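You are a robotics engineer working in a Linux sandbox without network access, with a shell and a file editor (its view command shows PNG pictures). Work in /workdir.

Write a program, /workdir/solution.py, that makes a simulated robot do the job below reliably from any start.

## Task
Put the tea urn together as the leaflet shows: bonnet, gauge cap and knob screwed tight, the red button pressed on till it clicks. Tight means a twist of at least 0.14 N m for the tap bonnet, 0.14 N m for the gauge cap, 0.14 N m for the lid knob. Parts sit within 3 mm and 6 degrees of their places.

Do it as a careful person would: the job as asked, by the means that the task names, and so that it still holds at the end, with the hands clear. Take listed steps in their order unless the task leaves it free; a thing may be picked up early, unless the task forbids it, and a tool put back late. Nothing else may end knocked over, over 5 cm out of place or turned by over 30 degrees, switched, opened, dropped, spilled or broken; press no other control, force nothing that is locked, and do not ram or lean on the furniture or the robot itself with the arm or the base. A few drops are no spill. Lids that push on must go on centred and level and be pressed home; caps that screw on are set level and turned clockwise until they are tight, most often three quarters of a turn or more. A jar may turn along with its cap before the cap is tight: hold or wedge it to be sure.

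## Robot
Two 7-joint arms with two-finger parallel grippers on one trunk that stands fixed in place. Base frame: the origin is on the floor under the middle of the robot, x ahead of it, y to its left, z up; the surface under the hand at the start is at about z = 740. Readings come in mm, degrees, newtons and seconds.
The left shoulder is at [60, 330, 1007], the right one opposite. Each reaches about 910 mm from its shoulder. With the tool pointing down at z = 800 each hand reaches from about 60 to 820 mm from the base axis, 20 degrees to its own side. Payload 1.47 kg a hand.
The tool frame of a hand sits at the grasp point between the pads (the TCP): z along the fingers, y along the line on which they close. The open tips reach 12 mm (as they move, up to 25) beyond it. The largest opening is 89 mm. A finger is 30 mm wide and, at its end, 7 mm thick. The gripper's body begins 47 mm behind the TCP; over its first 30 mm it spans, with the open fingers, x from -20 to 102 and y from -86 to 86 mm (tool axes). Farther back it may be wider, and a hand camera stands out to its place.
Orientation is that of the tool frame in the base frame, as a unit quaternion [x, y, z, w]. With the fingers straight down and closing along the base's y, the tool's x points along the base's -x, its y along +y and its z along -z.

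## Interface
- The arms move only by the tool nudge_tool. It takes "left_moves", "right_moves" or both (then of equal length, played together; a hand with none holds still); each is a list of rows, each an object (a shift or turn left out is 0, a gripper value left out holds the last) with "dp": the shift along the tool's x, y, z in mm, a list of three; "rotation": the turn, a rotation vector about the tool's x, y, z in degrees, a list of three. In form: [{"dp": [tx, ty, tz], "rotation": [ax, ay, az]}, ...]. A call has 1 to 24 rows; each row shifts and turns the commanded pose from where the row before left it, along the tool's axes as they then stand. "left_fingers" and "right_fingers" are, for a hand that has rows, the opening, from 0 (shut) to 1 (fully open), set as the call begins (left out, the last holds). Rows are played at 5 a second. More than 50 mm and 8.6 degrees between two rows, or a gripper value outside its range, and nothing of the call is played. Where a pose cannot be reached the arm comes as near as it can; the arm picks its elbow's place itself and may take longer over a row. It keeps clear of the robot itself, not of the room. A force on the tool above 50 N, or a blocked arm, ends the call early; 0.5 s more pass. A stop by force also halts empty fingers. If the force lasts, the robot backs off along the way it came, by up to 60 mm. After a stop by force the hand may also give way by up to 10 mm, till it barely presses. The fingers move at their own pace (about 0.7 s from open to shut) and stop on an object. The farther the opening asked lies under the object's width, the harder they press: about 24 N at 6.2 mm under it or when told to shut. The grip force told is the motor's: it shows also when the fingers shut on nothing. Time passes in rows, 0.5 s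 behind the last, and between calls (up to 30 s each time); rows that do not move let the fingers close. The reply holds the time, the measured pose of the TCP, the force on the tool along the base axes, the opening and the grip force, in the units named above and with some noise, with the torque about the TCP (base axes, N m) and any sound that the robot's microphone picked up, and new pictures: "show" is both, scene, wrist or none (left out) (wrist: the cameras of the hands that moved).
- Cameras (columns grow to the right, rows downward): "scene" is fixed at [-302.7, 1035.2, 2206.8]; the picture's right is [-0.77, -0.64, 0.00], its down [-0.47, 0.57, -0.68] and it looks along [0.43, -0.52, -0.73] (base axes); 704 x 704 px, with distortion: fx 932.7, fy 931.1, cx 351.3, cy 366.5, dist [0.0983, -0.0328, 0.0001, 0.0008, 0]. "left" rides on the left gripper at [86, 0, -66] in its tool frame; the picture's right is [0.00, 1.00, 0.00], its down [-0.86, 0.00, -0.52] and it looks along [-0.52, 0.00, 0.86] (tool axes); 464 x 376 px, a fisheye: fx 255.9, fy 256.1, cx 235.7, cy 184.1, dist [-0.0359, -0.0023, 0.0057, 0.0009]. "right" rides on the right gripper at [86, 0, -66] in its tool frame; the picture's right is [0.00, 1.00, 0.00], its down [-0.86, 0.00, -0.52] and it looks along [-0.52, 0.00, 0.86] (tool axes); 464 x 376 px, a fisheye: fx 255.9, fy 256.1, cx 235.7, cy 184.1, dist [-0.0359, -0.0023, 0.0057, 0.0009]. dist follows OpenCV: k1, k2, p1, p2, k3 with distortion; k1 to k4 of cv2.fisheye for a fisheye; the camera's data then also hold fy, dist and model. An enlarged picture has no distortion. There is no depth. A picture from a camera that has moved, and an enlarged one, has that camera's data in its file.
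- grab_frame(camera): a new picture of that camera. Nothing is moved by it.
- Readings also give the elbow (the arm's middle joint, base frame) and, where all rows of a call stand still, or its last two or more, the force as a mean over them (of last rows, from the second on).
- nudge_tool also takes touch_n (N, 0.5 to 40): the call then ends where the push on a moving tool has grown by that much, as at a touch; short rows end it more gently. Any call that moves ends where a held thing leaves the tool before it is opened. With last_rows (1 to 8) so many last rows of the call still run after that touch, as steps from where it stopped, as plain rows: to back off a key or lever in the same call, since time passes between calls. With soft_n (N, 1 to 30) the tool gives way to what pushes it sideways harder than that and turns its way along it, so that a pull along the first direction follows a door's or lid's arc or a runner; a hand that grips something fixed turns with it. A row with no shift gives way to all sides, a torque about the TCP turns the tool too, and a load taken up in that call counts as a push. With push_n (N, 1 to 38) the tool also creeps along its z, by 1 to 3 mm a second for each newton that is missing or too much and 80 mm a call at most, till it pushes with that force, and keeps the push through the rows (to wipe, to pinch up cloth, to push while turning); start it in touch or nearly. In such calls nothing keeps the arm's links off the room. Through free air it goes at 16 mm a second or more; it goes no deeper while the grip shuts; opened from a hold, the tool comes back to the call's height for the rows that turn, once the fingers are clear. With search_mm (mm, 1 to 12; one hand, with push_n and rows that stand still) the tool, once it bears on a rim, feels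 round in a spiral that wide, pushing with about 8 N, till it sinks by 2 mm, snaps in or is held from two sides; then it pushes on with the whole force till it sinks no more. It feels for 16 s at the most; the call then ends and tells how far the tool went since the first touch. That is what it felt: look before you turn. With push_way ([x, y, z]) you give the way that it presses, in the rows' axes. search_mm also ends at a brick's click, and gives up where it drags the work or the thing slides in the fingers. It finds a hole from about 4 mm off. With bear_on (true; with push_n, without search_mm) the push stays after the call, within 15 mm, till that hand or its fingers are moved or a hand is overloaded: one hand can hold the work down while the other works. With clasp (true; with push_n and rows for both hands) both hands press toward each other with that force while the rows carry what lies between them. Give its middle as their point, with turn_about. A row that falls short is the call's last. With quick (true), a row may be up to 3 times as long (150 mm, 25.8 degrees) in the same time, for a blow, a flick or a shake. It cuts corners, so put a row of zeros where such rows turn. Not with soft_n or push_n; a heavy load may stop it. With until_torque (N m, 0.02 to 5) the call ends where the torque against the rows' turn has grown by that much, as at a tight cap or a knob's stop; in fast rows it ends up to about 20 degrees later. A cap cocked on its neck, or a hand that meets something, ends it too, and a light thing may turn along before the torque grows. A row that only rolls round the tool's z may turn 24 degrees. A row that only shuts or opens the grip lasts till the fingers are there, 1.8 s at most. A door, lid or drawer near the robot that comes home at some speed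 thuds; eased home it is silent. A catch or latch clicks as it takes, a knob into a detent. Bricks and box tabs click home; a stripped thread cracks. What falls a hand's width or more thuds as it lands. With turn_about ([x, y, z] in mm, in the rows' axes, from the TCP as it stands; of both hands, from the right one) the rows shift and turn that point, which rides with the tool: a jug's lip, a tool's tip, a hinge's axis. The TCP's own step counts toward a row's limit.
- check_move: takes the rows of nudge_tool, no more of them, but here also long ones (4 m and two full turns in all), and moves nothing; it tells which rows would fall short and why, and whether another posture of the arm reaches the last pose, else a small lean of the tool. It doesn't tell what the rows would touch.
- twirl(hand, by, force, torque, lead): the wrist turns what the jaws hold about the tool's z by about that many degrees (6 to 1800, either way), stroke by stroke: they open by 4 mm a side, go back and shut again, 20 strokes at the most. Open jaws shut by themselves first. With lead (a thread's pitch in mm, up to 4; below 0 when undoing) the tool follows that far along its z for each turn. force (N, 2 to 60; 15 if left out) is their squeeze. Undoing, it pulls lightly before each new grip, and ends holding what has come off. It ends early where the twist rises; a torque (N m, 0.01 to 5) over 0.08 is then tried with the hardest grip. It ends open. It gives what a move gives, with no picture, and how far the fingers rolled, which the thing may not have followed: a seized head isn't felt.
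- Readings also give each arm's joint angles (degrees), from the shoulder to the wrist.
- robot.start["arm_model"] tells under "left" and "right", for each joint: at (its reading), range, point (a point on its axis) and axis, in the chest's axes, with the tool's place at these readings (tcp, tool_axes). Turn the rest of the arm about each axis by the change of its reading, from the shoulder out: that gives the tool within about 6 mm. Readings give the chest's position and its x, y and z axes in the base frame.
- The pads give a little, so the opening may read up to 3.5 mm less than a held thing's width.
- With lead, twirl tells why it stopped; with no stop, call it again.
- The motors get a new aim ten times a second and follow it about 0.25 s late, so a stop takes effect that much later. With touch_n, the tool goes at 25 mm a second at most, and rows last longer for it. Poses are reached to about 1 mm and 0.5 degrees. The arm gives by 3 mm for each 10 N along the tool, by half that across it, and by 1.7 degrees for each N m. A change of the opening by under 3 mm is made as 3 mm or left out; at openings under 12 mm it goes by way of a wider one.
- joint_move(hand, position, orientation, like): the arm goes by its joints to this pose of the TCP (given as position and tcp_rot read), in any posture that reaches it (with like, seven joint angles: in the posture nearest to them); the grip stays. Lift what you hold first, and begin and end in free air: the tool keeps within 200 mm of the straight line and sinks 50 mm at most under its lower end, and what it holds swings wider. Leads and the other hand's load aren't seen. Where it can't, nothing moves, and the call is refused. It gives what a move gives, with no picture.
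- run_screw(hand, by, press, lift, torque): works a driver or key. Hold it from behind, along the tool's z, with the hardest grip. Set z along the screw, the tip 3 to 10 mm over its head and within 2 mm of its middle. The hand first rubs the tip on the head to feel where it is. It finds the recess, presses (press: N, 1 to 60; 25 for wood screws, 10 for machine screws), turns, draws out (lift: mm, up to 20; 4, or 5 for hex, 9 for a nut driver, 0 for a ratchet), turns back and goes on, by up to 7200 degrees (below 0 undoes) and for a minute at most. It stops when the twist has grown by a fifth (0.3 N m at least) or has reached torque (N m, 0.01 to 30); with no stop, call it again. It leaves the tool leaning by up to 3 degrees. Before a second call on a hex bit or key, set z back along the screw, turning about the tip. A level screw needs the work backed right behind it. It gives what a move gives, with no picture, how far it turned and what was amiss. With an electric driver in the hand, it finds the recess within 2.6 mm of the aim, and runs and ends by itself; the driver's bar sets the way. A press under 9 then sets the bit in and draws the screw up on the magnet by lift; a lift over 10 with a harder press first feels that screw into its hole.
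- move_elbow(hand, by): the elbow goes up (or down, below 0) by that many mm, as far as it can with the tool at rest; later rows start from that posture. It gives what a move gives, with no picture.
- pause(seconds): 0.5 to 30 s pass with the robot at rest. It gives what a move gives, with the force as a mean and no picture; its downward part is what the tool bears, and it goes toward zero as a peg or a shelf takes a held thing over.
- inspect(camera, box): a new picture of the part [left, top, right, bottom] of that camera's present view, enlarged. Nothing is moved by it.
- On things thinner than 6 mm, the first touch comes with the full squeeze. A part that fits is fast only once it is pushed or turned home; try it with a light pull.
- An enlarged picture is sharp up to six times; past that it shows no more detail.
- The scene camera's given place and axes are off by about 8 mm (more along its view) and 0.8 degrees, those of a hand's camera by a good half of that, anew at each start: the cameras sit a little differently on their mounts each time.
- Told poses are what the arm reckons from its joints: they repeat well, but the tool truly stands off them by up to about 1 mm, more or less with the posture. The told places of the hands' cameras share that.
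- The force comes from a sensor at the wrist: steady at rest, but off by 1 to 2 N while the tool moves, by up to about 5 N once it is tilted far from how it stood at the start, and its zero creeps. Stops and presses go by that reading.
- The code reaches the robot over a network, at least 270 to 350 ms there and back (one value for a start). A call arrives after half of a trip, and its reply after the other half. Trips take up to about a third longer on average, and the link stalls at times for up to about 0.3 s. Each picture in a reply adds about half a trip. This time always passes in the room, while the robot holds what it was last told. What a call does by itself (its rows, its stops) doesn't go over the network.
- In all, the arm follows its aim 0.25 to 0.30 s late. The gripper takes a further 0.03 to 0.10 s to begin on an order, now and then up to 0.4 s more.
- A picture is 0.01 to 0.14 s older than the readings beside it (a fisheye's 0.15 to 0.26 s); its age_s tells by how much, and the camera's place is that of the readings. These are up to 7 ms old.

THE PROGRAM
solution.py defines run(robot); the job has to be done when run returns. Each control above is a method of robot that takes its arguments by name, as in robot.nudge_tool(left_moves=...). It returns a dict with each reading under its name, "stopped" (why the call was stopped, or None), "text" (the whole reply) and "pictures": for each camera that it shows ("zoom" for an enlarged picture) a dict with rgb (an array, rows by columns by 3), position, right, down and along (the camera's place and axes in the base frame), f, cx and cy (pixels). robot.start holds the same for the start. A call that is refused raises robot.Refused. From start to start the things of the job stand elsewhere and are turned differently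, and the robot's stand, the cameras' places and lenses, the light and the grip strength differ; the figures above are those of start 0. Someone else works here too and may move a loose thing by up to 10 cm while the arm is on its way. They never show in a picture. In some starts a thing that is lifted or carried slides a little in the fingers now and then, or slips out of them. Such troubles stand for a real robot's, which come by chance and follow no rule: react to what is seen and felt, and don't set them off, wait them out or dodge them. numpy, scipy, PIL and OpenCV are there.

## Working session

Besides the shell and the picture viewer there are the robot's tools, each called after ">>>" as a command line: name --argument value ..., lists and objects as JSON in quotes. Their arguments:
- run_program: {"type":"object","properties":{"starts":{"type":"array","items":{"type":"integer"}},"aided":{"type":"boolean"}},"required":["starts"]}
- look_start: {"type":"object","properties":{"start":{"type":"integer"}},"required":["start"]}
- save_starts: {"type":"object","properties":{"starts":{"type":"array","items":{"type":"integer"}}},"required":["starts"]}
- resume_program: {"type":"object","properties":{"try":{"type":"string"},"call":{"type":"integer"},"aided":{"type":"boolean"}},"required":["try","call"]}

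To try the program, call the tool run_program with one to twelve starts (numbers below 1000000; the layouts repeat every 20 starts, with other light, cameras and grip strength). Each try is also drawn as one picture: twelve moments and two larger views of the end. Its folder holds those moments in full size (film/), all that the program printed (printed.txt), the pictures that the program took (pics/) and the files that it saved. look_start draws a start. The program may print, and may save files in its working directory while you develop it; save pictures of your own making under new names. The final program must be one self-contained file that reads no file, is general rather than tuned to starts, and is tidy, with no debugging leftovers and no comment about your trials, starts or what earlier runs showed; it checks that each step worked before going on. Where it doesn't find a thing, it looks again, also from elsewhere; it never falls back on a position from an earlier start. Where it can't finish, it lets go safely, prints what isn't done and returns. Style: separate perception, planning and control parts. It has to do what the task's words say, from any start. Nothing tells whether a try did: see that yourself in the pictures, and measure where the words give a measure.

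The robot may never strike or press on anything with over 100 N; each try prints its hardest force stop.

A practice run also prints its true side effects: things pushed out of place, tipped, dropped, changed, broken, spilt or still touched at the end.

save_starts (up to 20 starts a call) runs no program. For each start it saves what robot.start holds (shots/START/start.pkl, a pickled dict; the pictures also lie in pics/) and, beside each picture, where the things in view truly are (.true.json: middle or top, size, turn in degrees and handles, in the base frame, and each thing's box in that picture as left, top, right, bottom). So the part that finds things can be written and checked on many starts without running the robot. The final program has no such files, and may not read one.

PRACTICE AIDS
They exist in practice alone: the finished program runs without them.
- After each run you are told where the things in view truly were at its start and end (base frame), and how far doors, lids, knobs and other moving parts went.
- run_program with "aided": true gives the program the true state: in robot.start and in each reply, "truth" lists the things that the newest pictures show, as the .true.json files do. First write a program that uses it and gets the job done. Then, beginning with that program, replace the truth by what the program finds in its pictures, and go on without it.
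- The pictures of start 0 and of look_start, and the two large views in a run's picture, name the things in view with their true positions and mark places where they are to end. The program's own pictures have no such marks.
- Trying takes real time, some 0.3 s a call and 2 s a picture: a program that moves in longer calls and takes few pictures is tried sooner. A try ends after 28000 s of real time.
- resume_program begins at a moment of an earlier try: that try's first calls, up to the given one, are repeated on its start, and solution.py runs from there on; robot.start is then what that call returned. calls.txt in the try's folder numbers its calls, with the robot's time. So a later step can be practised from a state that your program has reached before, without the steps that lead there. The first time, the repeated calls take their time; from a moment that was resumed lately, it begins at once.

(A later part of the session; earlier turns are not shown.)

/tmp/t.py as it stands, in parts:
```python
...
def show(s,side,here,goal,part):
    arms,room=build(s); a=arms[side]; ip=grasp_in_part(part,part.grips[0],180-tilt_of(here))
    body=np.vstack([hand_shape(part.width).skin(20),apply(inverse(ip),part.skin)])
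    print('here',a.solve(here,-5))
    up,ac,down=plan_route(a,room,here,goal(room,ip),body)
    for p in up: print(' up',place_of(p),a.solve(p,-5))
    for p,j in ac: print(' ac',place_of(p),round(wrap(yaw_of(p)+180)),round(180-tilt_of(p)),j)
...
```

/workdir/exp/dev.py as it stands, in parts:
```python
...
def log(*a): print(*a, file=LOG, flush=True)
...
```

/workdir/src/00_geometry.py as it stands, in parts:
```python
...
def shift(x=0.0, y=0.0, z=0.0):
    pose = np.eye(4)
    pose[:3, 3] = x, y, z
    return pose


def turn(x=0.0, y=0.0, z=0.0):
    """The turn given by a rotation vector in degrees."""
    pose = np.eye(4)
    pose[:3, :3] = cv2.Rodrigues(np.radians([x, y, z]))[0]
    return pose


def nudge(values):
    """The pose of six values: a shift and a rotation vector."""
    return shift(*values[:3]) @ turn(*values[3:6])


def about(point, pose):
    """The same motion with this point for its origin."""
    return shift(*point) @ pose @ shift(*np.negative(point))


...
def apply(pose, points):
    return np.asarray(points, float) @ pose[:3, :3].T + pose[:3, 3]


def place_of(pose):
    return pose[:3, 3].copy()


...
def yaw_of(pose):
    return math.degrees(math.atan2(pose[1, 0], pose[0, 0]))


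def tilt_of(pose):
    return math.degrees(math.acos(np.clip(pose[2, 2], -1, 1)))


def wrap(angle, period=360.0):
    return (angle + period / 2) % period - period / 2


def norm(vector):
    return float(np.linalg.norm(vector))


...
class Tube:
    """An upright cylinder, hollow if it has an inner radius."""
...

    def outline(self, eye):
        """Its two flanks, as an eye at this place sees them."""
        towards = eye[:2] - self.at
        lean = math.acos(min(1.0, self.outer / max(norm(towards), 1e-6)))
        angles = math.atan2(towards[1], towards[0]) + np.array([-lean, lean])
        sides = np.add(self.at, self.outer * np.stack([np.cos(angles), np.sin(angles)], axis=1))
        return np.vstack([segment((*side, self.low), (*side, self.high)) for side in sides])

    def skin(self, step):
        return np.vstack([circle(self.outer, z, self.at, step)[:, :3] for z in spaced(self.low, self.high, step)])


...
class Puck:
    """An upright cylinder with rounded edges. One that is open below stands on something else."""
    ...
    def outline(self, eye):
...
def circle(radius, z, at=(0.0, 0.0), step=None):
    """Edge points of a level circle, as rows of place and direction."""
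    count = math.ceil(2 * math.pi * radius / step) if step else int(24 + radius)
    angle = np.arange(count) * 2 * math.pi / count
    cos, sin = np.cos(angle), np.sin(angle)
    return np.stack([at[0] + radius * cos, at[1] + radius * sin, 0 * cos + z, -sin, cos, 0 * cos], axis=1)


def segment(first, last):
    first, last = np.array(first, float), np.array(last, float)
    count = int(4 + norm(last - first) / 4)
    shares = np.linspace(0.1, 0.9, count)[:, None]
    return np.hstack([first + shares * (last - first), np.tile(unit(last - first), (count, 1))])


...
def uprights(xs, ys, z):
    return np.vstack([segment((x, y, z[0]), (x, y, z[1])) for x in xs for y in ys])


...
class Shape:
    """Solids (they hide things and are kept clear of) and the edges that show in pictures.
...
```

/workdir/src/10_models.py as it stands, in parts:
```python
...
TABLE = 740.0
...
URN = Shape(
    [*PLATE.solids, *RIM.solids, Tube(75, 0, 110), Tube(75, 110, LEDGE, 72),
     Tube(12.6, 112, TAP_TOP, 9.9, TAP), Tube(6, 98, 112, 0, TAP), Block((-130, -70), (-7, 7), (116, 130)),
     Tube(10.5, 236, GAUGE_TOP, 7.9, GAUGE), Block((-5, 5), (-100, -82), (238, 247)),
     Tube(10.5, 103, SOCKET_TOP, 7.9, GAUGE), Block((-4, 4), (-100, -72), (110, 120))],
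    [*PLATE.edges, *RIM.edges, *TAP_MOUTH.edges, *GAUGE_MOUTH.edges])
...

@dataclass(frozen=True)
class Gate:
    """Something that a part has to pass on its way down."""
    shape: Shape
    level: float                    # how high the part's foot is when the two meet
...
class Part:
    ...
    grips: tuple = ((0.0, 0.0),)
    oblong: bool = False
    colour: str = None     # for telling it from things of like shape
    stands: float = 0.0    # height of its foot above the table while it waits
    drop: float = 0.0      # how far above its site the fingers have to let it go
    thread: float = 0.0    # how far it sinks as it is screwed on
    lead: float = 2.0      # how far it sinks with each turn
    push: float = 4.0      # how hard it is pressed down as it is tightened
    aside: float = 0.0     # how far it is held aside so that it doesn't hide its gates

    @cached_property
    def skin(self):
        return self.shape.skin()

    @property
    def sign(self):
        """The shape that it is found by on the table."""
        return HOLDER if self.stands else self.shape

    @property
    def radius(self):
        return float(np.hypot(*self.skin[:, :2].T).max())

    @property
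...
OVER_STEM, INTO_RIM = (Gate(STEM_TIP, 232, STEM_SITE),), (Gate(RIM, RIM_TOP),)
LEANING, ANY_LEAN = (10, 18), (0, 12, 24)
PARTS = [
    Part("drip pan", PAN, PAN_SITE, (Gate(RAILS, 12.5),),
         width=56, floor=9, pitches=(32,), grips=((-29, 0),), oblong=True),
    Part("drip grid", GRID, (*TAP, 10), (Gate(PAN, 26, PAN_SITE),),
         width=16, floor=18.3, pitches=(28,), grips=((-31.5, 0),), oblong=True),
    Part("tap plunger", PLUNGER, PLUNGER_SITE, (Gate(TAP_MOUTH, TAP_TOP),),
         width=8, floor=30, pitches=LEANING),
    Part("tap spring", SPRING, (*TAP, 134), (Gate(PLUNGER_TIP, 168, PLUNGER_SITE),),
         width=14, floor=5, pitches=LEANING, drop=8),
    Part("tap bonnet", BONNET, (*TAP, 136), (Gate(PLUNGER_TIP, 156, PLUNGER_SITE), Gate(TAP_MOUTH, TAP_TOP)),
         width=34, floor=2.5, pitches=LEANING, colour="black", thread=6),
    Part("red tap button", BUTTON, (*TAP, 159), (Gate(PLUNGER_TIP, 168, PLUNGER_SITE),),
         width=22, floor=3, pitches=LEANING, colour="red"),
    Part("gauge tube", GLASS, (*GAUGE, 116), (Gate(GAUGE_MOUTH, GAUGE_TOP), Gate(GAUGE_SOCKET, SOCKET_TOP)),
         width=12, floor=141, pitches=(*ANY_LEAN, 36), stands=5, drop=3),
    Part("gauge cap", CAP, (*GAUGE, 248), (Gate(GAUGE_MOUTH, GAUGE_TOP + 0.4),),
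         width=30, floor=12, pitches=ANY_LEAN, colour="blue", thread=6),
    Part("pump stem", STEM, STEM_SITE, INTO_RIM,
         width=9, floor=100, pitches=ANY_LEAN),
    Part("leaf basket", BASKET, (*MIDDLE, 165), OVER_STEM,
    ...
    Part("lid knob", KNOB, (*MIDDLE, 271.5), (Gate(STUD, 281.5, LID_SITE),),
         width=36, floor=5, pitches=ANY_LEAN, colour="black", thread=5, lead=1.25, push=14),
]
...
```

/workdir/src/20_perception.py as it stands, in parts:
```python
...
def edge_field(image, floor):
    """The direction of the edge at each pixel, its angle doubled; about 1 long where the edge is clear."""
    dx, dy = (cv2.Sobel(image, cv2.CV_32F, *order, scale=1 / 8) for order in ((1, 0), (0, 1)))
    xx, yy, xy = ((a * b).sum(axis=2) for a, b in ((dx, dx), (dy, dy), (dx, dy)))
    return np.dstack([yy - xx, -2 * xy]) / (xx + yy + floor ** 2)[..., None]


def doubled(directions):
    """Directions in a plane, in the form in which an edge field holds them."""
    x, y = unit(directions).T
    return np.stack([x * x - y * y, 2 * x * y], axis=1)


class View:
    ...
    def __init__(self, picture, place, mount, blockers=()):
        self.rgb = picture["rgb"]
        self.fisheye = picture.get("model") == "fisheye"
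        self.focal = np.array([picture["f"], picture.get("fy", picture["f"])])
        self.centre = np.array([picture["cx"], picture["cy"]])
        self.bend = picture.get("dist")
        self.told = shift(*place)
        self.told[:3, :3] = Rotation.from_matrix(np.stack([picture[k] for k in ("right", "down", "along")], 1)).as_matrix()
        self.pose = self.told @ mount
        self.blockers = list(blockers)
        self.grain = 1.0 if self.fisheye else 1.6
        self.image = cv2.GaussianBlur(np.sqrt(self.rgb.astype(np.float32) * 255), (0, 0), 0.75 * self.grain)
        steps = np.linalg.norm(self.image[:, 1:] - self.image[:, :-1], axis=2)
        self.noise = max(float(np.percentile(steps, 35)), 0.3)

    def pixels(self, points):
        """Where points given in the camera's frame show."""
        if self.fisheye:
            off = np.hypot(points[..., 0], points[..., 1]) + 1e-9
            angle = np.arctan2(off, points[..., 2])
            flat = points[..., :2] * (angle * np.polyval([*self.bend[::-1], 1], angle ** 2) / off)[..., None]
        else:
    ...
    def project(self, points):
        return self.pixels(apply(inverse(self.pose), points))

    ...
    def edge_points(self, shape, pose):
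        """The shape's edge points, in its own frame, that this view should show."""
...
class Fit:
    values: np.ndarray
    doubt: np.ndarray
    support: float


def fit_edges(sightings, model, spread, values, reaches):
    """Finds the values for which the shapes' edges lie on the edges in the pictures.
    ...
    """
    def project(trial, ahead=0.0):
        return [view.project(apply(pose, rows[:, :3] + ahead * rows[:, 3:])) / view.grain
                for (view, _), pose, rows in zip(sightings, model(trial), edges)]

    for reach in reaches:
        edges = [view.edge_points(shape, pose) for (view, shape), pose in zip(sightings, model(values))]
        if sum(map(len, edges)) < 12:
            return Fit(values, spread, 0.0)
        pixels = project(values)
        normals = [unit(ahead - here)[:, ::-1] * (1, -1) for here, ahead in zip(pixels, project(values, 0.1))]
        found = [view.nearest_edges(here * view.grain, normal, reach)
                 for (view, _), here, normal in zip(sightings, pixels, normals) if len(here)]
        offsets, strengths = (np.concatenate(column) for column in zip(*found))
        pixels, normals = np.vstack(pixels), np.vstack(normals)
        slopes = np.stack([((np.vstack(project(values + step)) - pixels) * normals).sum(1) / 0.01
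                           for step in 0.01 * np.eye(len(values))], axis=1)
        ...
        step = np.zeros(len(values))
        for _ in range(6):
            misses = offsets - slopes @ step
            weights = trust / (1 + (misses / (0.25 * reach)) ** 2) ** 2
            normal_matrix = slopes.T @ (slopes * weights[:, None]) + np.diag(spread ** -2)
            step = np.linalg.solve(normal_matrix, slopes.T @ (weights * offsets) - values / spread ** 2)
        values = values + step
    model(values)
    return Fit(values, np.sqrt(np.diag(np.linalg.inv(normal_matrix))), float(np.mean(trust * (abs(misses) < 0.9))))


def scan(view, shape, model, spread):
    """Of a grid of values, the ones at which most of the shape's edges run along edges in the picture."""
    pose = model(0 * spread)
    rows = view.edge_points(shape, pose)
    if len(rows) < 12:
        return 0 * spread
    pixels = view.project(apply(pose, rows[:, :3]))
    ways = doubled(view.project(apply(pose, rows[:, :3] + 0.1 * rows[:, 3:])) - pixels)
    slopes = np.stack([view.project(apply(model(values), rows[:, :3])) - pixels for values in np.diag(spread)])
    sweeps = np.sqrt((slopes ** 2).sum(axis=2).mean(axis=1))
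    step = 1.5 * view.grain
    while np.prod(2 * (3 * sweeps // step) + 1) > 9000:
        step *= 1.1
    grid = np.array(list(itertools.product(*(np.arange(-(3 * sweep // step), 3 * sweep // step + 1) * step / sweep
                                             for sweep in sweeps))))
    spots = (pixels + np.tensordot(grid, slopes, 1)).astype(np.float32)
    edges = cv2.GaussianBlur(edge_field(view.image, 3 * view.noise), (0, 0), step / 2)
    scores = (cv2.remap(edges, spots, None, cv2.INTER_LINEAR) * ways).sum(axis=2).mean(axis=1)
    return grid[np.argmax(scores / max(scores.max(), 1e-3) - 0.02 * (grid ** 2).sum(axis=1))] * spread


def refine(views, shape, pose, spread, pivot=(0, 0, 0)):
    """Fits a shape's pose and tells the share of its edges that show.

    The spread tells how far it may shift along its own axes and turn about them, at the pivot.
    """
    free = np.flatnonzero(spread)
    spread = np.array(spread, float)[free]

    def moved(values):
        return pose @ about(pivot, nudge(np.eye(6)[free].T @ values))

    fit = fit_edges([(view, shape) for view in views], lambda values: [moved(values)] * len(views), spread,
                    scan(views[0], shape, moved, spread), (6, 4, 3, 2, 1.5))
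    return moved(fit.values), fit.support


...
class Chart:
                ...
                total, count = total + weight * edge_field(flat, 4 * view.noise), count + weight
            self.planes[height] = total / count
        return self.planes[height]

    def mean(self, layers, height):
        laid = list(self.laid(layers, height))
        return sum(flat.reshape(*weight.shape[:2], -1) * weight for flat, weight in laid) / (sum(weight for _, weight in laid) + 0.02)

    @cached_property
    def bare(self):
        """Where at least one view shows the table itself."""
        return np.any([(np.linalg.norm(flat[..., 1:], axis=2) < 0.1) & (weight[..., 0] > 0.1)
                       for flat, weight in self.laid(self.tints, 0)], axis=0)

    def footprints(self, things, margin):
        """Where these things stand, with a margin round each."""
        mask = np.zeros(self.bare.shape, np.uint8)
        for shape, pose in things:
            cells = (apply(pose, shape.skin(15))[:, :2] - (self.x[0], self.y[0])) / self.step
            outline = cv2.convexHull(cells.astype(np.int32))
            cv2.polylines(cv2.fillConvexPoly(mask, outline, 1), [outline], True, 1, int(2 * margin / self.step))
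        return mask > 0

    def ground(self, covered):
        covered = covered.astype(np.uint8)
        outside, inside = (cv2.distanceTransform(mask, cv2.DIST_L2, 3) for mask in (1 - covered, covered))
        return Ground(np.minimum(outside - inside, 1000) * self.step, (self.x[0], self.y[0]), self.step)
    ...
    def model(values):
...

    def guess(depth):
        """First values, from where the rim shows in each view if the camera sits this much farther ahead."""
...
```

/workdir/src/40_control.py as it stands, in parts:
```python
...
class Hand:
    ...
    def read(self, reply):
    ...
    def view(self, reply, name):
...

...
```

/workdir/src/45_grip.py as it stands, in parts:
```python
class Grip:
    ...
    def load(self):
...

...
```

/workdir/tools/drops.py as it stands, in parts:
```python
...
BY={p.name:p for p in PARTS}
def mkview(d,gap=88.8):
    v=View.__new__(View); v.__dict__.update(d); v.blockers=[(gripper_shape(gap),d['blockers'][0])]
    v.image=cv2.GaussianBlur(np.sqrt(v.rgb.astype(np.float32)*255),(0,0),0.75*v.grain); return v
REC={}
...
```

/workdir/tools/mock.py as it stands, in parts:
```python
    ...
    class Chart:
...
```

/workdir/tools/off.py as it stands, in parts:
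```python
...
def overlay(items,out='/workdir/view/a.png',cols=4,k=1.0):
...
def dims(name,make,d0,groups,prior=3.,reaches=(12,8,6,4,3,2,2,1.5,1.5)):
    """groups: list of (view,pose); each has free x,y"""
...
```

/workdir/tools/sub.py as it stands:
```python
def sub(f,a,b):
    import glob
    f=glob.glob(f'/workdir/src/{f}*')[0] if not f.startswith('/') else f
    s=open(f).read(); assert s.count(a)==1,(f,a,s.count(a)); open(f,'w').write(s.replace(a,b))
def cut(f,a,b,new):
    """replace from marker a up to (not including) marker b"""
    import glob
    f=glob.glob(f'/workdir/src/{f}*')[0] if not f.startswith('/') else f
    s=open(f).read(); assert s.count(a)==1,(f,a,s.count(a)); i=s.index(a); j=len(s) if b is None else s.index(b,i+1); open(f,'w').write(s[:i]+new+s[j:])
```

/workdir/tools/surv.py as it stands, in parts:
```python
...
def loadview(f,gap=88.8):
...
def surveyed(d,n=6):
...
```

View /workdir/view/a.png

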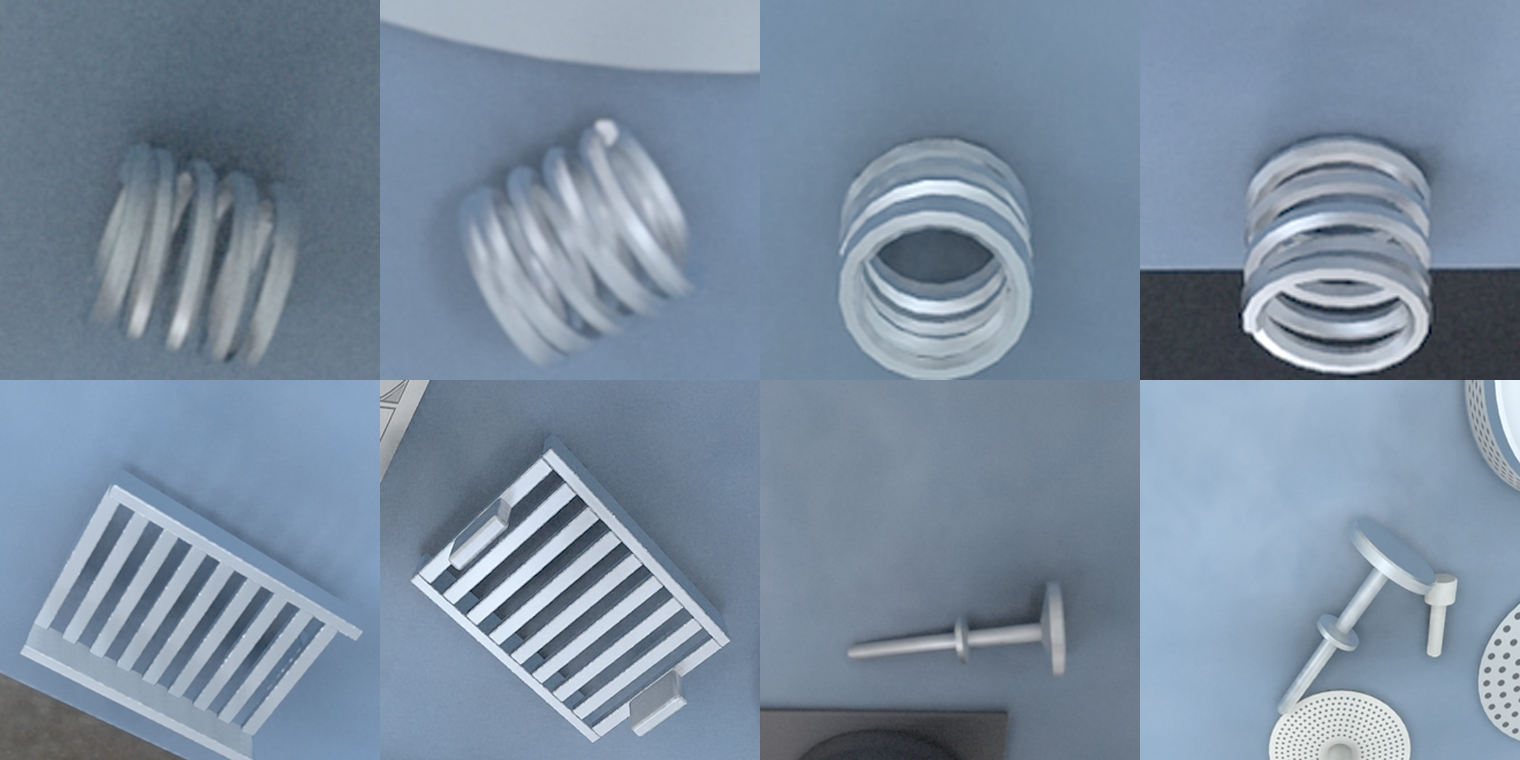

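```bash
cd /workdir && python3 - <<'E'
exec(open('tools/sub.py').read())
cut('00','''    def outline(self, eye):
        rows = circle(self.outer, (self.low''','''

@dataclass(frozen=True)
class Ground''','''    def outline(self, eye):
        edges = [Tube(self.outer, self.low + self.rounding, self.high - self.rounding).outline(eye)]
        for end, side in [(self.high, 1), (self.low, -1)][:2 - self.open_below]:
            rows = circle(self.outer, end)
            outward, towards = rows[:, :3] * (1, 1, 0) / self.outer, eye - rows[:, :3]
            slope = np.arctan(-(towards * outward).sum(axis=1) / (towards[:, 2] + 1e-9))
            rows[:, :3] = outward * (self.outer - self.rounding * (1 - np.cos(slope)))[:, None]
            rows[:, 2] = end + self.rounding * (np.sin(slope) - side)
            edges.append(rows[side * slope > 0])
        return np.vstack(edges)
''')
sub('10','''    aside: float = 0.0     # how far it is held aside so that it doesn't hide its gates
''','''    aside: float = 0.0     # how far it is held aside so that it doesn't hide its gates
    tilts: tuple = (0,)    # how it may lie after a fall, turned about its x
    marks: list = ()       # more edges, which tell these ways apart
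    waist: float = None    # where along its z it is held to be turned upright
''')
sub('10','''    @property
    def sign(self):''','''    @cached_property
    def all_round(self):
        return replace(self.shape, edges=[*self.shape.edges, *self.marks])

    def lying(self, tilt):
        """Its pose with this tilt on a level ground, its middle over the origin."""
        pose = turn(x=tilt) @ shift(z=-self.height / 2)
        return shift(z=-apply(pose, self.skin)[:, 2].min()) @ pose

    @property
    def sign(self):''')
sub('10','''grips=((-29, 0),), oblong=True),''','''grips=((-29, 0),), oblong=True,
         tilts=TUMBLING, marks=[uprights((-37.4, 37.4), (-27.9, 27.9), (0, 20))], waist=10),''')
sub('10','''grips=((-31.5, 0),), oblong=True),''','''grips=((-31.5, 0),), oblong=True,
         tilts=(*TUMBLING, 141), marks=[segment((-33.5, y, 11), (33.5, y, 11)) for y in (-21, 21)], waist=13),''')
sub('10','''width=8, floor=30, pitches=LEANING),''','''width=8, floor=30, pitches=LEANING,
         tilts=(0, 97), waist=28),''')
sub('10','''pitches=LEANING, drop=8),''','''pitches=LEANING, drop=8,
         tilts=(0, 90), marks=[circle(5.4, z) for z in (0.3, 12.5)] + [circle(7.05, z) for z in (2.5, 5, 7.5, 10)], waist=6.4),''')
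sub('10','''colour="black", thread=6),''','''colour="black", thread=6,
         tilts=TUMBLING, marks=[circle(12.9, 0)], waist=8),''')
sub('10','''pitches=LEANING, colour="red"),''','''pitches=LEANING, colour="red",
         tilts=TUMBLING, marks=[circle(4.2, 0)], waist=7),''')
sub('10','''stands=5, drop=3),''','''stands=5, drop=3,
         tilts=(0, 90, 105), marks=[circle(3.2, 0)], waist=140),''')
sub('10','''colour="blue", thread=6),''','''colour="blue", thread=6,
         tilts=TUMBLING, marks=[circle(10.9, 0)], waist=14),''')
sub('10','''width=9, floor=100, pitches=ANY_LEAN),''','''width=9, floor=100, pitches=ANY_LEAN,
         tilts=(0, 100), marks=[circle(25, 0), circle(13, 52)], waist=85),''')
sub('10','''lead=1.25, push=14),''','''lead=1.25, push=14,
         tilts=TUMBLING, marks=[circle(3.1, 0)], waist=11),''')
sub('10','LEANING, ANY_LEAN = (10, 18), (0, 12, 24)','LEANING, ANY_LEAN, TUMBLING = (10, 18), (0, 12, 24), (0, 90, 180)')
sub('20','''    support: float

''','''    support: float   # the share of the edge points that lie on an edge in the picture
    count: int = 0

''')
sub('20','''    return Fit(values, np.sqrt(np.diag(np.linalg.inv(normal_matrix))), float(np.mean(trust * (abs(misses) < 0.9))))''','''    return Fit(values, float(np.mean(trust * (abs(misses) < 0.9))), len(trust))''')
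sub('20','''    doubt: np.ndarray
''','')
sub('20','return Fit(values, spread, 0.0)','return Fit(values, 0.0)')
cut('20','def scan(view','def refine(','''def sweep(view, shape, model, spread, grid, blur):
    """For each row of the grid, in spreads, how well the shape's edges run along edges in the picture."""
    pose = model(0 * spread)
    rows = view.edge_points(shape, pose)
    if len(rows) < 12:
        return np.zeros(len(grid))
    pixels = view.project(apply(pose, rows[:, :3]))
    ways = doubled(view.project(apply(pose, rows[:, :3] + 0.1 * rows[:, 3:])) - pixels)
    slopes = np.stack([view.project(apply(model(values), rows[:, :3])) - pixels for values in np.diag(spread)])
    spots = (pixels + np.tensordot(grid, slopes, 1)).astype(np.float32)
    return (cv2.remap(view.blurred_edges(blur), spots, None, cv2.INTER_LINEAR) * ways).sum(axis=2).mean(axis=1)


def scan(view, shape, model, spread):
    """Of a grid of values, the ones at which most of the shape's edges run along edges in the picture."""
    points = view.edge_points(shape, model(0 * spread))[:, :3]
    if len(points) < 12:
        return 0 * spread
    pixels = view.project(apply(model(0 * spread), points))
    spans = np.array([norm(view.project(apply(model(values), points)) - pixels) for values in np.diag(spread)])
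    spans, step = spans / math.sqrt(len(points)), 1.5 * view.grain
    while np.prod(2 * (3 * spans // step) + 1) > 9000:
        step *= 1.1
    grid = np.array(list(itertools.product(*(np.arange(-(3 * span // step), 3 * span // step + 1) * step / span for span in spans))))
    scores = sweep(view, shape, model, spread, grid, step / 2)
    return grid[np.argmax(scores / max(scores.max(), 1e-3) - 0.02 * (grid ** 2).sum(axis=1))] * spread


''')
sub('20','''        self.noise = max(float(np.percentile(steps, 35)), 0.3)
''','''        self.noise = max(float(np.percentile(steps, 35)), 0.3)
        self.blurs = {}

    def blurred_edges(self, blur):
        if blur not in self.blurs:
            self.blurs[blur] = cv2.GaussianBlur(edge_field(self.image, 3 * self.noise), (0, 0), blur)
        return self.blurs[blur]
''')
s=open('src/20_perception.py').read()
s+='''

def find_lying(views, part, point):
    """The pose of a part that lies any way up near this point on the table, and the share of its edges that show."""
    shape, reach = part.all_round, np.full(2, 10 + 0.15 * part.shape.size)
    grid = np.array(list(itertools.product(np.linspace(-1, 1, 25), repeat=2)))
    blur = norm(np.diff(views[0].project([point, point + (*reach, 0)]), axis=0)) / 30
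    spread, middle, fits = np.array([2, 2, 3, 6, 6, 6]), (0, 0, part.height / 2), []
    for tilt in part.tilts:
        guesses = []
        for yaw in range(0, 360 if tilt % 180 else 180 if part.oblong else 1, 6):
            pose = shift(*point[:2], TABLE) @ turn(z=yaw) @ part.lying(tilt)
            scores = sum(sweep(view, shape, lambda values: shift(*values) @ pose, reach, grid, blur) for view in views)
            guesses.append((scores.max(), yaw, shift(*reach * grid[scores.argmax()]) @ pose))
        tried = []
        for _, yaw, pose in sorted(guesses, key=lambda guess: -guess[0]):
            if len(tried) < 3 and all(abs(wrap(yaw - other)) > 25 for other in tried):
                tried.append(yaw)
                def moved(values):
                    return about(apply(pose, middle), nudge(values)) @ pose
                fit = fit_edges([(view, shape) for view in views], lambda values: [moved(values)] * len(views), spread,
                                np.zeros(6), (10, 8, 6, 4, 3, 2, 1.5))
                fits.append((fit.count * (fit.support - 0.4), fit.support, moved(fit.values)))
                log('   lying', tilt, yaw, '%.0f %.2f' % fits[-1][:2], fit.values)
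    _, support, pose = max(fits, key=lambda fit: fit[0])
    return pose, support
'''
open('src/20_perception.py','w').write(s)
sub('/workdir/tools/drops.py',"v.image=cv2","v.blurs={}; v.image=cv2")
E
cat > tools/t_lying.py <<'E'
exec(open('/workdir/tools/drops.py').read())
import multiprocessing as mp
cv2.setNumThreads(1)
def job(k):
    r=REC[k]; part=BY[r['name']]; V=[mkview(v) for v in r['views']]; t=r['truth']
    for v in V: v.blockers+=[(BY[n].shape,p) for n,p in r['loose'].items() if n!=part.name and norm((place_of(p)-t['centre'])[:2])<BY[n].shape.size+30 and False]
    rng=np.random.default_rng(len(k)+int(k[:2])); p=np.array([*t['centre'][:2],740.])+[*rng.uniform(-6,6,2),0]
    L=[]; globals()['log']=lambda *a:L.append(a)
    t0=time.time(); pose,sup=find_lying(V,part,p); c=apply(pose,(0,0,part.height/2))
    ev=sorted(((float(a[3].split()[0]),a[1],a[2]) for a in L),reverse=True)
    return k,pose,sup,'%s %s n%d true t%d | t%.0f sup %.2f d %s %.1fs %s'%(k,part.name,len(V),t['tilt'],tilt_of(pose),sup,np.round(c-t['centre'],1),time.time()-t0,ev[:3]), abs(tilt_of(pose)-t['tilt'])>6 and not (part is GAUGE_TUBE and abs(180-tilt_of(pose)-t['tilt'])<6) or norm(c-t['centre'])>2.5 or sup<.5
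if __name__=='__main__':
    keys=[k for k,r in REC.items() if r['views'] and len(BY[r['name']].tilts)>1 and (len(sys.argv)<2 or any(a in r['name'] or a==k for a in sys.argv[1:]))]
    keys.sort(key=lambda k:REC[k]['name'])
    R=mp.Pool(2).map(job,keys); pickle.dump(R,open('/tmp/lying.pkl','wb'))
    for k,pose,sup,s,bad in R:
        if bad or len(keys)<15: print('BAD' if bad else 'ok ',s)
    for n in sorted({REC[k]['name'] for k in keys}): print(n,[round(x[2],2) for x in R if REC[x[0]]['name']==n])
E
OMP_NUM_THREADS=1 OPENBLAS_NUM_THREADS=1 python3 tools/t_lying.py
```

```text
multiprocessing.pool.RemoteTraceback: 
"""
Traceback (most recent call last):
  File "/workdir/tools/t_lying.py", line 9, in job
    t0=time.time(); pose,sup=find_lying(V,part,p); c=apply(pose,(0,0,part.height/2))
                             ~~~~~~~~~~^^^^^^^^^^
  File "<string>", line 404, in find_lying
  File "<string>", line 139, in fit_edges
ValueError: Integers to negative integer powers are not allowed.
"""

The above exception was the direct cause of the following exception:

Traceback (most recent call last):
  File "/workdir/tools/t_lying.py", line 15, in <module>
    R=mp.Pool(2).map(job,keys); pickle.dump(R,open('/tmp/lying.pkl','wb'))
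ValueError: Integers to negative integer powers are not allowed.
```

```bash
cd /workdir && sed -i 's/np.array(\[2, 2, 3, 6, 6, 6\]), (0, 0, part.height/np.array([2, 2, 3, 6, 6, 6.0]), (0, 0, part.height/' src/20_perception.py && export OMP_NUM_THREADS=1 OPENBLAS_NUM_THREADS=1 && time python3 tools/t_lying.py
```

```text
BAD 30/11 drip grid n3 true t43 | t141 sup 0.42 d [  3.6   8.5 -18.1] 23.3s [(11.0, 141, 90), (-5.0, 180, 102), (-7.0, 90, 90)]
BAD 31/10 drip grid n2 true t180 | t178 sup 0.49 d [ 9.1  2.2 -5.1] 16.0s [(42.0, 180, 102), (11.0, 141, 192), (4.0, 0, 102)]
BAD 23/3 gauge tube n3 true t90 | t90 sup 0.94 d [-1.1 -0.8  2.2] 8.7s [(213.0, 90, 72), (210.0, 90, 246), (203.0, 105, 246)]
BAD 28/3 gauge tube n3 true t22 | t108 sup 0.38 d [  8.5 -25.1 -73.2] 8.8s [(-8.0, 105, 6), (-25.0, 105, 108), (-37.0, 90, 288)]
BAD 23/7 lid knob n3 true t180 | t180 sup 0.55 d [-1.6 -1.5  1.7] 3.4s [(38.0, 180, 0), (32.0, 0, 0), (-11.0, 90, 324)]
BAD 25/7 lid knob n3 true t159 | t14 sup 0.53 d [-0.5  0.1 -0.8] 4.0s [(23.0, 0, 0), (1.0, 180, 0), (1.0, 90, 108)]
BAD 23/2 red tap button n3 true t180 | t179 sup 0.53 d [-1.5 -1.9  1.9] 3.8s [(30.0, 180, 0), (27.0, 0, 0), (7.0, 90, 162)]
BAD 26/2 red tap button n3 true t90 | t85 sup 0.48 d [-0.5 -1.1  0.5] 3.9s [(13.0, 90, 84), (8.0, 90, 264), (8.0, 90, 156)]
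BAD 28/8 tap bonnet n3 true t0 | t5 sup 0.50 d [ 1.3 -0.2  0.1] 4.2s [(24.0, 0, 0), (3.0, 180, 0), (-21.0, 90, 102)]
drip grid [0.81, 0.72, 0.69, 0.64, 0.63, 0.69, 0.42, 0.49]
drip pan [0.78, 0.71, 0.94, 0.74, 0.78, 0.7, 0.89, 0.85, 0.87, 0.88, 0.67]
gauge cap [0.65, 0.87, 0.69, 0.65, 0.66, 0.71, 0.71, 0.76, 0.65, 0.74, 0.61, 0.63]
gauge tube [0.98, 0.93, 0.98, 0.94, 0.97, 0.77, 0.99, 0.86, 0.38, 0.98, 0.87, 0.93]
lid knob [0.63, 0.71, 0.73, 0.55, 0.75, 0.53, 0.67, 0.61, 0.62, 0.65, 0.53]
pump stem [0.73, 0.84, 0.85, 0.69, 0.84, 0.68, 0.81, 0.75, 0.79, 0.85, 0.64]
red tap button [0.91, 0.75, 0.53, 0.62, 0.55, 0.48, 0.5, 0.57, 0.57, 0.65]
tap bonnet [0.74, 0.63, 0.8, 0.54, 0.58, 0.8, 0.5, 0.63, 0.8, 0.61]
tap plunger [0.77, 0.81, 0.79, 0.94, 0.83, 0.75, 0.8, 0.69, 0.59, 0.75, 0.77]
tap spring [0.54, 0.68, 0.53, 0.65, 0.6, 0.61, 0.59, 0.67, 0.65, 0.66, 0.61, 0.62]
real	6m27.449s
user	12m39.151s
sys	0m1.579s
```

```bash
cd /workdir && python3 - <<'E'
exec(open('tools/sub.py').read())
cut('20','def find_lying(',None,'''def guess_lying(views, part, point, tilt):
    """The three likeliest poses of a part that lies with this tilt near a point on the table."""
    reach, guesses, chosen = np.full(2, 10 + 0.15 * part.shape.size), [], {}
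    grid = np.array(list(itertools.product(np.linspace(-1, 1, 25), repeat=2)))
    blur = norm(np.diff(views[0].project([point, point + (*reach, 0)]), axis=0)) / 30
    for yaw in range(0, 360 if tilt % 180 else 180 if part.oblong else 1, 6):
        pose = shift(*point[:2], TABLE) @ turn(z=yaw) @ part.lying(tilt)
        scores = sum(sweep(view, part.all_round, lambda values: shift(*values) @ pose, reach, grid, blur) for view in views)
        guesses.append((scores.max(), yaw, shift(*reach * grid[scores.argmax()]) @ pose))
    for _, yaw, pose in sorted(guesses, key=lambda guess: -guess[0]):
        if all(abs(wrap(yaw - other)) > 25 for other in chosen):
            chosen[yaw] = pose
    return list(chosen.values())[:3]


def fit_lying(views, part, guess):
    """Fits a part's pose in all six ways. Each view may be off by a little on its own."""
    def moved(values):
        return about(apply(guess, (0, 0, part.height / 2)), nudge(values)) @ guess

    def model(values):
        pose = moved(values)
        return [shift(*view.pose[:3, :2] @ aside) @ pose for view, aside in zip(views, values[6:].reshape(-1, 2))]

    spread = np.array([2, 2, 3, 6, 6, 6] + [0.3, 0.3] * len(views))
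    fit = fit_edges([(view, part.all_round) for view in views], model, spread, 0 * spread, (10, 8, 6, 4, 3, 2, 1.5))
    log('   lying', round(tilt_of(guess)), round(yaw_of(guess)), '%.0f %.2f' % (fit.count * (fit.support - 0.45), fit.support), fit.values)
    return moved(fit.values), fit


def find_lying(views, part, point):
    """The pose of a part that lies any way up near this point on the table, or None if it doesn't show there."""
    fits = [fit_lying(views, part, guess) for tilt in part.tilts for guess in guess_lying(views, part, point, tilt)]
    pose, fit = max(fits, key=lambda pair: pair[1].count * (pair[1].support - 0.45))
    if tilt_of(pose) < 8:
        pose = shift(*place_of(pose)) @ turn(z=yaw_of(pose))
    lowest = apply(pose, part.skin)[:, 2].min() - TABLE
    return shift(z=-lowest * (lowest < 3)) @ pose, fit.support
''')
E
export OMP_NUM_THREADS=1 OPENBLAS_NUM_THREADS=1 && time python3 tools/t_lying.py knob button bonnet spring cap plunger
```

```text
BAD 25/7 lid knob n3 true t159 | t0 sup 0.40 d [-1.7  1.1 -1. ] 4.0s [(-8.0, 0, 0), (-13.0, 90, 0), (-20.0, 90, 108)]
BAD 23/2 red tap button n3 true t180 | t0 sup 0.88 d [-1.6 -1.6  0. ] 3.8s [(59.0, 0, 0), (51.0, 180, 0), (-11.0, 90, 162)]
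gauge cap [0.86, 0.92, 0.9, 0.71, 0.88, 0.8, 0.9, 0.87, 0.8, 0.84, 0.89, 0.77]
lid knob [0.72, 0.89, 0.73, 0.95, 0.87, 0.4, 0.8, 0.69, 0.73, 0.72, 0.76]
red tap button [0.96, 0.93, 0.88, 0.93, 0.77, 0.68, 0.7, 0.7, 0.68, 0.91]
tap bonnet [0.89, 0.91, 0.82, 0.83, 0.88, 0.87, 0.85, 0.82, 0.88, 0.8]
tap plunger [0.95, 0.92, 0.93, 0.93, 0.85, 0.92, 0.85, 0.86, 0.89, 0.9, 0.94]
tap spring [0.55, 0.71, 0.54, 0.72, 0.6, 0.69, 0.61, 0.71, 0.72, 0.7, 0.61, 0.59]
real	2m27.546s
user	4m23.618s
sys	0m1.296s
```

```bash
cd /workdir && cat > /tmp/t.py <<'E'
exec(open('/workdir/tools/drops.py').read())
items=[]
for k,mk,d0 in (('23/2',lambda r,R:Shape([Puck(R,0,14,1.6)],[circle(r,0)]),dict(r=4.2,R=10.9)),('23/7',lambda r,R:Shape([Puck(R,0,22,2)],[circle(r,0)]),dict(r=3.1,R=18)),
   ('23/8',lambda r,R:Shape([Puck(R,0,16.3,2)],[circle(r,0)]),dict(r=12.9,R=16.9)),('30/12',lambda r,R:Shape([Puck(R,0,27.8,1.3)],[circle(r,0)]),dict(r=10.9,R=15))):
    r=REC[k]; part=BY[r['name']]; V=[mkview(v) for v in r['views']]
    pose,fit=fit_lying(V,part,guess_lying(V,part,np.array([*r['truth']['centre'][:2],740.]),180)[0]); print(fit.values)
    items+=dims(k,mk,d0,[(v,pose) for v in V])[:2]
overlay(items,k=.8)
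E
python3 /tmp/t.py
```

```text
[ 0.41  0.49  1.24 -0.19  1.2  -0.    0.39 -0.16  0.3  -0.05  0.42  0.19]
23/2 r=4.17 R=11.11 sup 0.69 [array([ 545.73, -578.21,  755.23]), array([ 544.84, -577.62,  755.25]), array([ 545.14, -577.1 ,  755.24])]
[ 0.14 -0.33  1.1  -0.17  0.05 -0.    0.53  0.    0.48 -0.18  0.42  0.05]
23/7 r=3.17 R=18.02 sup 0.93 [array([ 634.51, -607.18,  763.1 ]), array([ 633.84, -608.16,  763.1 ]), array([ 633.57, -607.19,  763.1 ])]
[-0.25 -0.01  1.13  0.31  0.81 -0.    0.54 -0.21  0.24  0.11  0.44  0.02]
23/8 r=12.84 R=17.01 sup 0.93 [array([ 350.39, -248.59,  757.43]), array([ 349.97, -249.49,  757.43]), array([ 349.48, -249.52,  757.44])]
[ 0.44 -0.48  0.77 -0.2   0.01 -0.01  0.47 -0.22  0.25  0.08  0.42  0.05]
30/12 r=10.92 R=15.02 sup 0.89 [array([ 704.78, -239.14,  768.57]), array([ 704.12, -239.71,  768.57]), array([ 703.74, -239.37,  768.57])]
```

View /workdir/view/a.png

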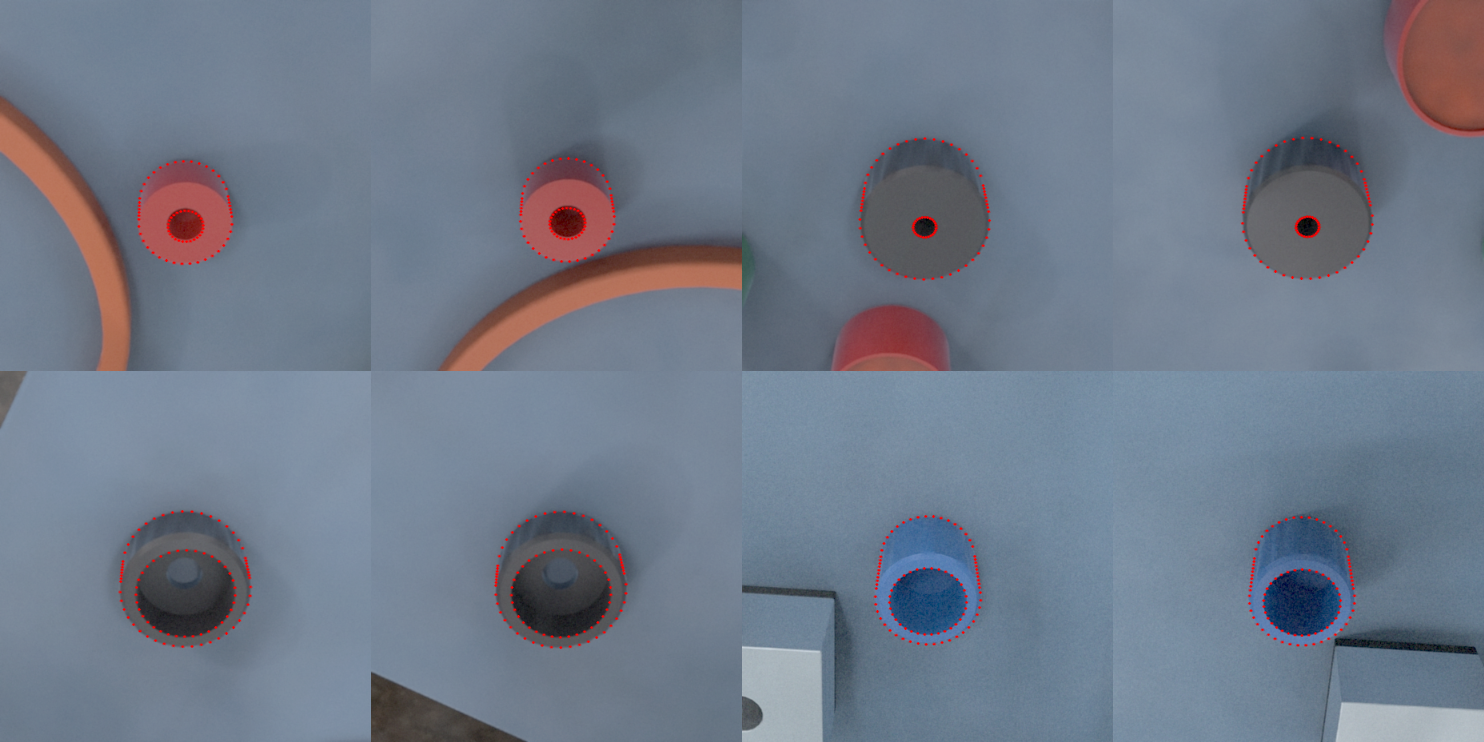

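```bash
cd /workdir && python3 - <<'E'
exec(open('tools/sub.py').read())
sub('20','(abs(misses) < 0.9)','(abs(misses) < 0.6 * reach)')
sub('20','0 * spread, (10, 8, 6, 4, 3, 2, 1.5))','0 * spread, (10, 8, 6, 4, 3, 3))')
sub('20',"fit.count * (fit.support - 0.45), fit.support)","fit.count * (fit.support - 0.5), fit.support)")
sub('20',"pair[1].support - 0.45","pair[1].support - 0.5")
E
export OMP_NUM_THREADS=1 OPENBLAS_NUM_THREADS=1 && time python3 tools/t_lying.py;  python3 - <<'E'
import pickle
R=pickle.load(open('/tmp/lying.pkl','rb'))
import re
for k,p,s,t,b in R:
    ev=eval(t[t.rindex('['):]); 
    if ev[0][0]-ev[1][0]<25 and 'tube' not in t: print(t)
E
```

```text
BAD 30/11 drip grid n3 true t43 | t177 sup 0.59 d [ 13.5  -3.2 -19. ] 23.2s [(60.0, 180, 102), (51.0, 141, 90), (48.0, 141, -78)]
BAD 31/10 drip grid n2 true t180 | t178 sup 0.68 d [ 9.2  2.3 -4.8] 15.7s [(85.0, 180, 102), (14.0, 0, 102), (10.0, 141, -168)]
BAD 28/3 gauge tube n3 true t22 | t100 sup 0.50 d [ 20.6  31.7 -75.5] 8.7s [(2.0, 105, 108), (2.0, 105, 6), (-2.0, 0, 0)]
BAD 25/7 lid knob n3 true t159 | t0 sup 0.67 d [-2.   1.  -0.5] 3.9s [(30.0, 0, 0), (28.0, 90, 30), (23.0, 90, 0)]
BAD 20/12 pump stem n3 true t104 | t104 sup 0.84 d [-1.2 -0.6  7.5] 5.3s [(214.0, 100, -102), (105.0, 100, 78), (11.0, 0, 0)]
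BAD 21/12 pump stem n3 true t6 | t0 sup 0.95 d [-0.7  5.5  1.3] 5.6s [(248.0, 0, 0), (79.0, 100, -162), (46.0, 100, 144)]
drip grid [0.93, 0.91, 0.93, 0.9, 0.9, 0.95, 0.59, 0.68]
drip pan [0.98, 0.96, 0.98, 0.98, 0.97, 0.98, 0.99, 0.97, 1.0, 0.98, 0.98]
gauge cap [0.96, 0.99, 0.99, 0.99, 0.97, 0.95, 0.99, 0.99, 0.96, 0.98, 0.99, 1.0]
gauge tube [1.0, 0.9, 0.99, 0.98, 0.99, 0.84, 1.0, 0.9, 0.5, 0.99, 0.99, 0.92]
lid knob [0.98, 0.97, 0.88, 0.98, 0.96, 0.67, 0.98, 0.93, 0.97, 0.96, 0.99]
pump stem [0.84, 0.95, 0.96, 0.9, 0.98, 0.87, 0.96, 0.93, 0.91, 0.97, 0.86]
red tap button [1.0, 1.0, 0.85, 0.99, 0.87, 0.99, 0.99, 1.0, 0.91, 0.98]
tap bonnet [0.96, 0.97, 0.95, 0.95, 0.98, 0.98, 0.96, 0.95, 0.95, 0.98]
tap plunger [1.0, 1.0, 1.0, 0.99, 0.99, 0.99, 0.97, 0.98, 0.97, 0.96, 1.0]
tap spring [0.79, 0.89, 0.79, 0.84, 0.81, 0.82, 0.81, 0.88, 0.84, 0.89, 0.85, 0.8]
30/11 drip grid n3 true t43 | t177 sup 0.59 d [ 13.5  -3.2 -19. ] 23.2s [(60.0, 180, 102), (51.0, 141, 90), (48.0, 141, -78)]
22/0 drip pan n3 true t180 | t180 sup 0.96 d [-1.   0.6  0.2] 13.5s [(198.0, 180, 174), (197.0, 180, 0), (101.0, 0, 174)]
20/10 gauge cap n3 true t90 | t90 sup 0.96 d [-0.3  0.3  0. ] 4.1s [(96.0, 90, -24), (84.0, 90, 156), (36.0, 90, 66)]
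24/11 gauge cap n3 true t90 | t90 sup 0.97 d [ 0.2 -0.2  0. ] 3.8s [(98.0, 90, 174), (87.0, 90, -6), (44.0, 90, 78)]
25/12 gauge cap n3 true t90 | t90 sup 0.95 d [-0.4  0.1  0.1] 4.0s [(95.0, 90, -18), (79.0, 90, 162), (19.0, 90, 72)]
29/12 gauge cap n3 true t90 | t90 sup 0.98 d [-0.3  0.4  0. ] 3.9s [(99.0, 90, 174), (91.0, 90, -6), (45.0, 90, 84)]
22/7 lid knob n1 true t0 | t0 sup 0.88 d [-0.5 -0.2  0. ] 1.3s [(22.0, 0, 0), (18.0, 90, 126), (11.0, 180, 0)]
25/7 lid knob n3 true t159 | t0 sup 0.67 d [-2.   1.  -0.5] 3.9s [(30.0, 0, 0), (28.0, 90, 30), (23.0, 90, 0)]
27/7 lid knob n3 true t0 | t0 sup 0.93 d [0.  1.3 0. ] 3.7s [(74.0, 0, 0), (53.0, 180, 0), (24.0, 90, -108)]
30/7 lid knob n3 true t90 | t90 sup 0.99 d [-0.5 -0.3 -0.1] 3.4s [(112.0, 90, -42), (88.0, 90, 138), (6.0, 90, 30)]
23/2 red tap button n3 true t180 | t179 sup 0.85 d [-1.7 -1.6  0.2] 3.9s [(77.0, 180, 0), (66.0, 0, 0), (21.0, 90, 162)]
24/2 red tap button n3 true t0 | t0 sup 0.99 d [ 0.  -0.5  0. ] 3.8s [(68.0, 0, 0), (50.0, 180, 0), (27.0, 90, -174)]
25/2 red tap button n3 true t0 | t0 sup 0.87 d [ 0.2 -0.1  0. ] 3.8s [(51.0, 0, 0), (38.0, 180, 0), (5.0, 90, 78)]
26/2 red tap button n3 true t90 | t89 sup 0.99 d [-0.1 -1.  -0.1] 3.8s [(81.0, 90, 84), (65.0, 90, -96), (26.0, 90, 156)]
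27/2 red tap button n3 true t0 | t0 sup 0.99 d [0.2 0.9 0. ] 3.8s [(67.0, 0, 0), (50.0, 180, 0), (19.0, 90, 144)]
30/2 red tap button n3 true t90 | t88 sup 0.91 d [-0.7 -0.1 -0.1] 3.8s [(80.0, 90, -168), (78.0, 90, 12), (14.0, 0, 0)]
31/2 red tap button n3 true t0 | t0 sup 0.98 d [0.2 0.6 0. ] 3.9s [(66.0, 0, 0), (46.0, 180, 0), (28.0, 90, 84)]
20/3 tap spring n3 true t90 | t87 sup 0.79 d [ 0.4 -0.2 -0.5] 4.8s [(124.0, 90, 156), (124.0, 90, -36), (109.0, 90, -6)]
22/5 tap spring n3 true t90 | t86 sup 0.79 d [-0.7  0.8 -0.5] 4.9s [(129.0, 90, -12), (116.0, 90, 168), (110.0, 0, 0)]
24/5 tap spring n3 true t90 | t89 sup 0.81 d [-0.4  0.4 -0.8] 4.9s [(130.0, 90, 102), (130.0, 90, -78), (103.0, 90, -48)]
25/5 tap spring n3 true t0 | t0 sup 0.82 d [ 0.3 -0.9 -0. ] 4.9s [(133.0, 0, 0), (114.0, 90, -144), (112.0, 90, 36)]
26/5 tap spring n3 true t90 | t88 sup 0.81 d [ 0.2 -0.7 -0.7] 4.8s [(133.0, 90, -54), (114.0, 90, 126), (109.0, 90, 156)]
28/5 tap spring n3 true t0 | t0 sup 0.84 d [ 0.2  0.1 -0. ] 5.0s [(143.0, 0, 0), (133.0, 90, -96), (119.0, 90, -66)]
30/5 tap spring n3 true t90 | t91 sup 0.85 d [ 0.4  0.5 -0.8] 4.9s [(149.0, 90, 30), (143.0, 90, -150), (94.0, 0, 0)]
31/5 tap spring n3 true t90 | t96 sup 0.80 d [ 0.1 -0.5 -0.3] 4.8s [(132.0, 90, 24), (119.0, 0, 0), (118.0, 90, -156)]
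real	6m26.003s
user	12m29.233s
sys	0m1.832s
```

```bash
cd /workdir && ls runs/021_start26 | grep -v fit_ ; ls runs/021_start26/pics | wc -l; grep -n "grab_frame" runs/021_start26/log.txt | wc -l; ls runs/021_start26/pics/*left.png | tr '\n' ' ' | sed 's|runs/021_start26/pics/||g' | cut -c1-600; cat > /tmp/t.py <<'E'
exec(open('/workdir/tools/drops.py').read())
def st_(f): return pickle.loads(zlib.decompress(base64.b64decode(open(f).read())))
out={}
for s in (22,24,26,27,30,31):
    d=f'/workdir/runs/021_start{s}'; st,V0=surveyed(d); V1=[]
    for side in ('right','left'):
        for f in sorted(glob.glob(f'{d}/pics/*_{side}.json'))[-6:]:
            v=loadview(f[:-5]); v.pose=v.told@st['hands'][side][0]; v.blockers.append((URN,st['urn'])); V1.append(v)
    out[s]=[Chart(V,(100,-760),(940,720),1.5) for V in (V0,V1)]
    out[s]=[c.mean(c.tints,6) for c in out[s]]+[st]
pickle.dump(out,open('/tmp/ch.pkl','wb'))
ims=[]
for s in (26,30):
    a,b,_=out[s]; ch=np.linalg.norm((a-b)*(.4,1,1),axis=2); fo=np.linalg.norm(b[...,1:],axis=2)
    ims+=[np.clip(128+b[...,[2,0,1]]*250,0,255).astype(np.uint8),cv2.applyColorMap(np.clip(np.minimum(ch,fo)*1000,0,255).astype(np.uint8),cv2.COLORMAP_JET)]
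cv2.imwrite('/workdir/view/a.png',cv2.resize(np.hstack(ims),None,fx=.8,fy=.8,interpolation=cv2.INTER_AREA))
E
python3 /tmp/t.py
```

```text
calls.txt
drops.pkl
film
film.png
log.txt
pics
printed.txt
solution.py
state_070_surveyed.b64
state_550_surveyed.b64
state_551_end.b64
224
64
000_left.png 053_left.png 057_left.png 061_left.png 064_left.png 068_left.png 072_left.png 076_left.png 079_left.png 083_left.png 087_left.png 091_left.png 101_left.png 230_left.png 239_left.png 309_left.png 318_left.png 398_left.png 407_left.png 456_left.png 465_left.png 516_left.png 524_left.png 543_left.png 551_left.png 570_left.png 573_left.png 576_left.png 579_left.png 582_left.png 585_left.png 
```

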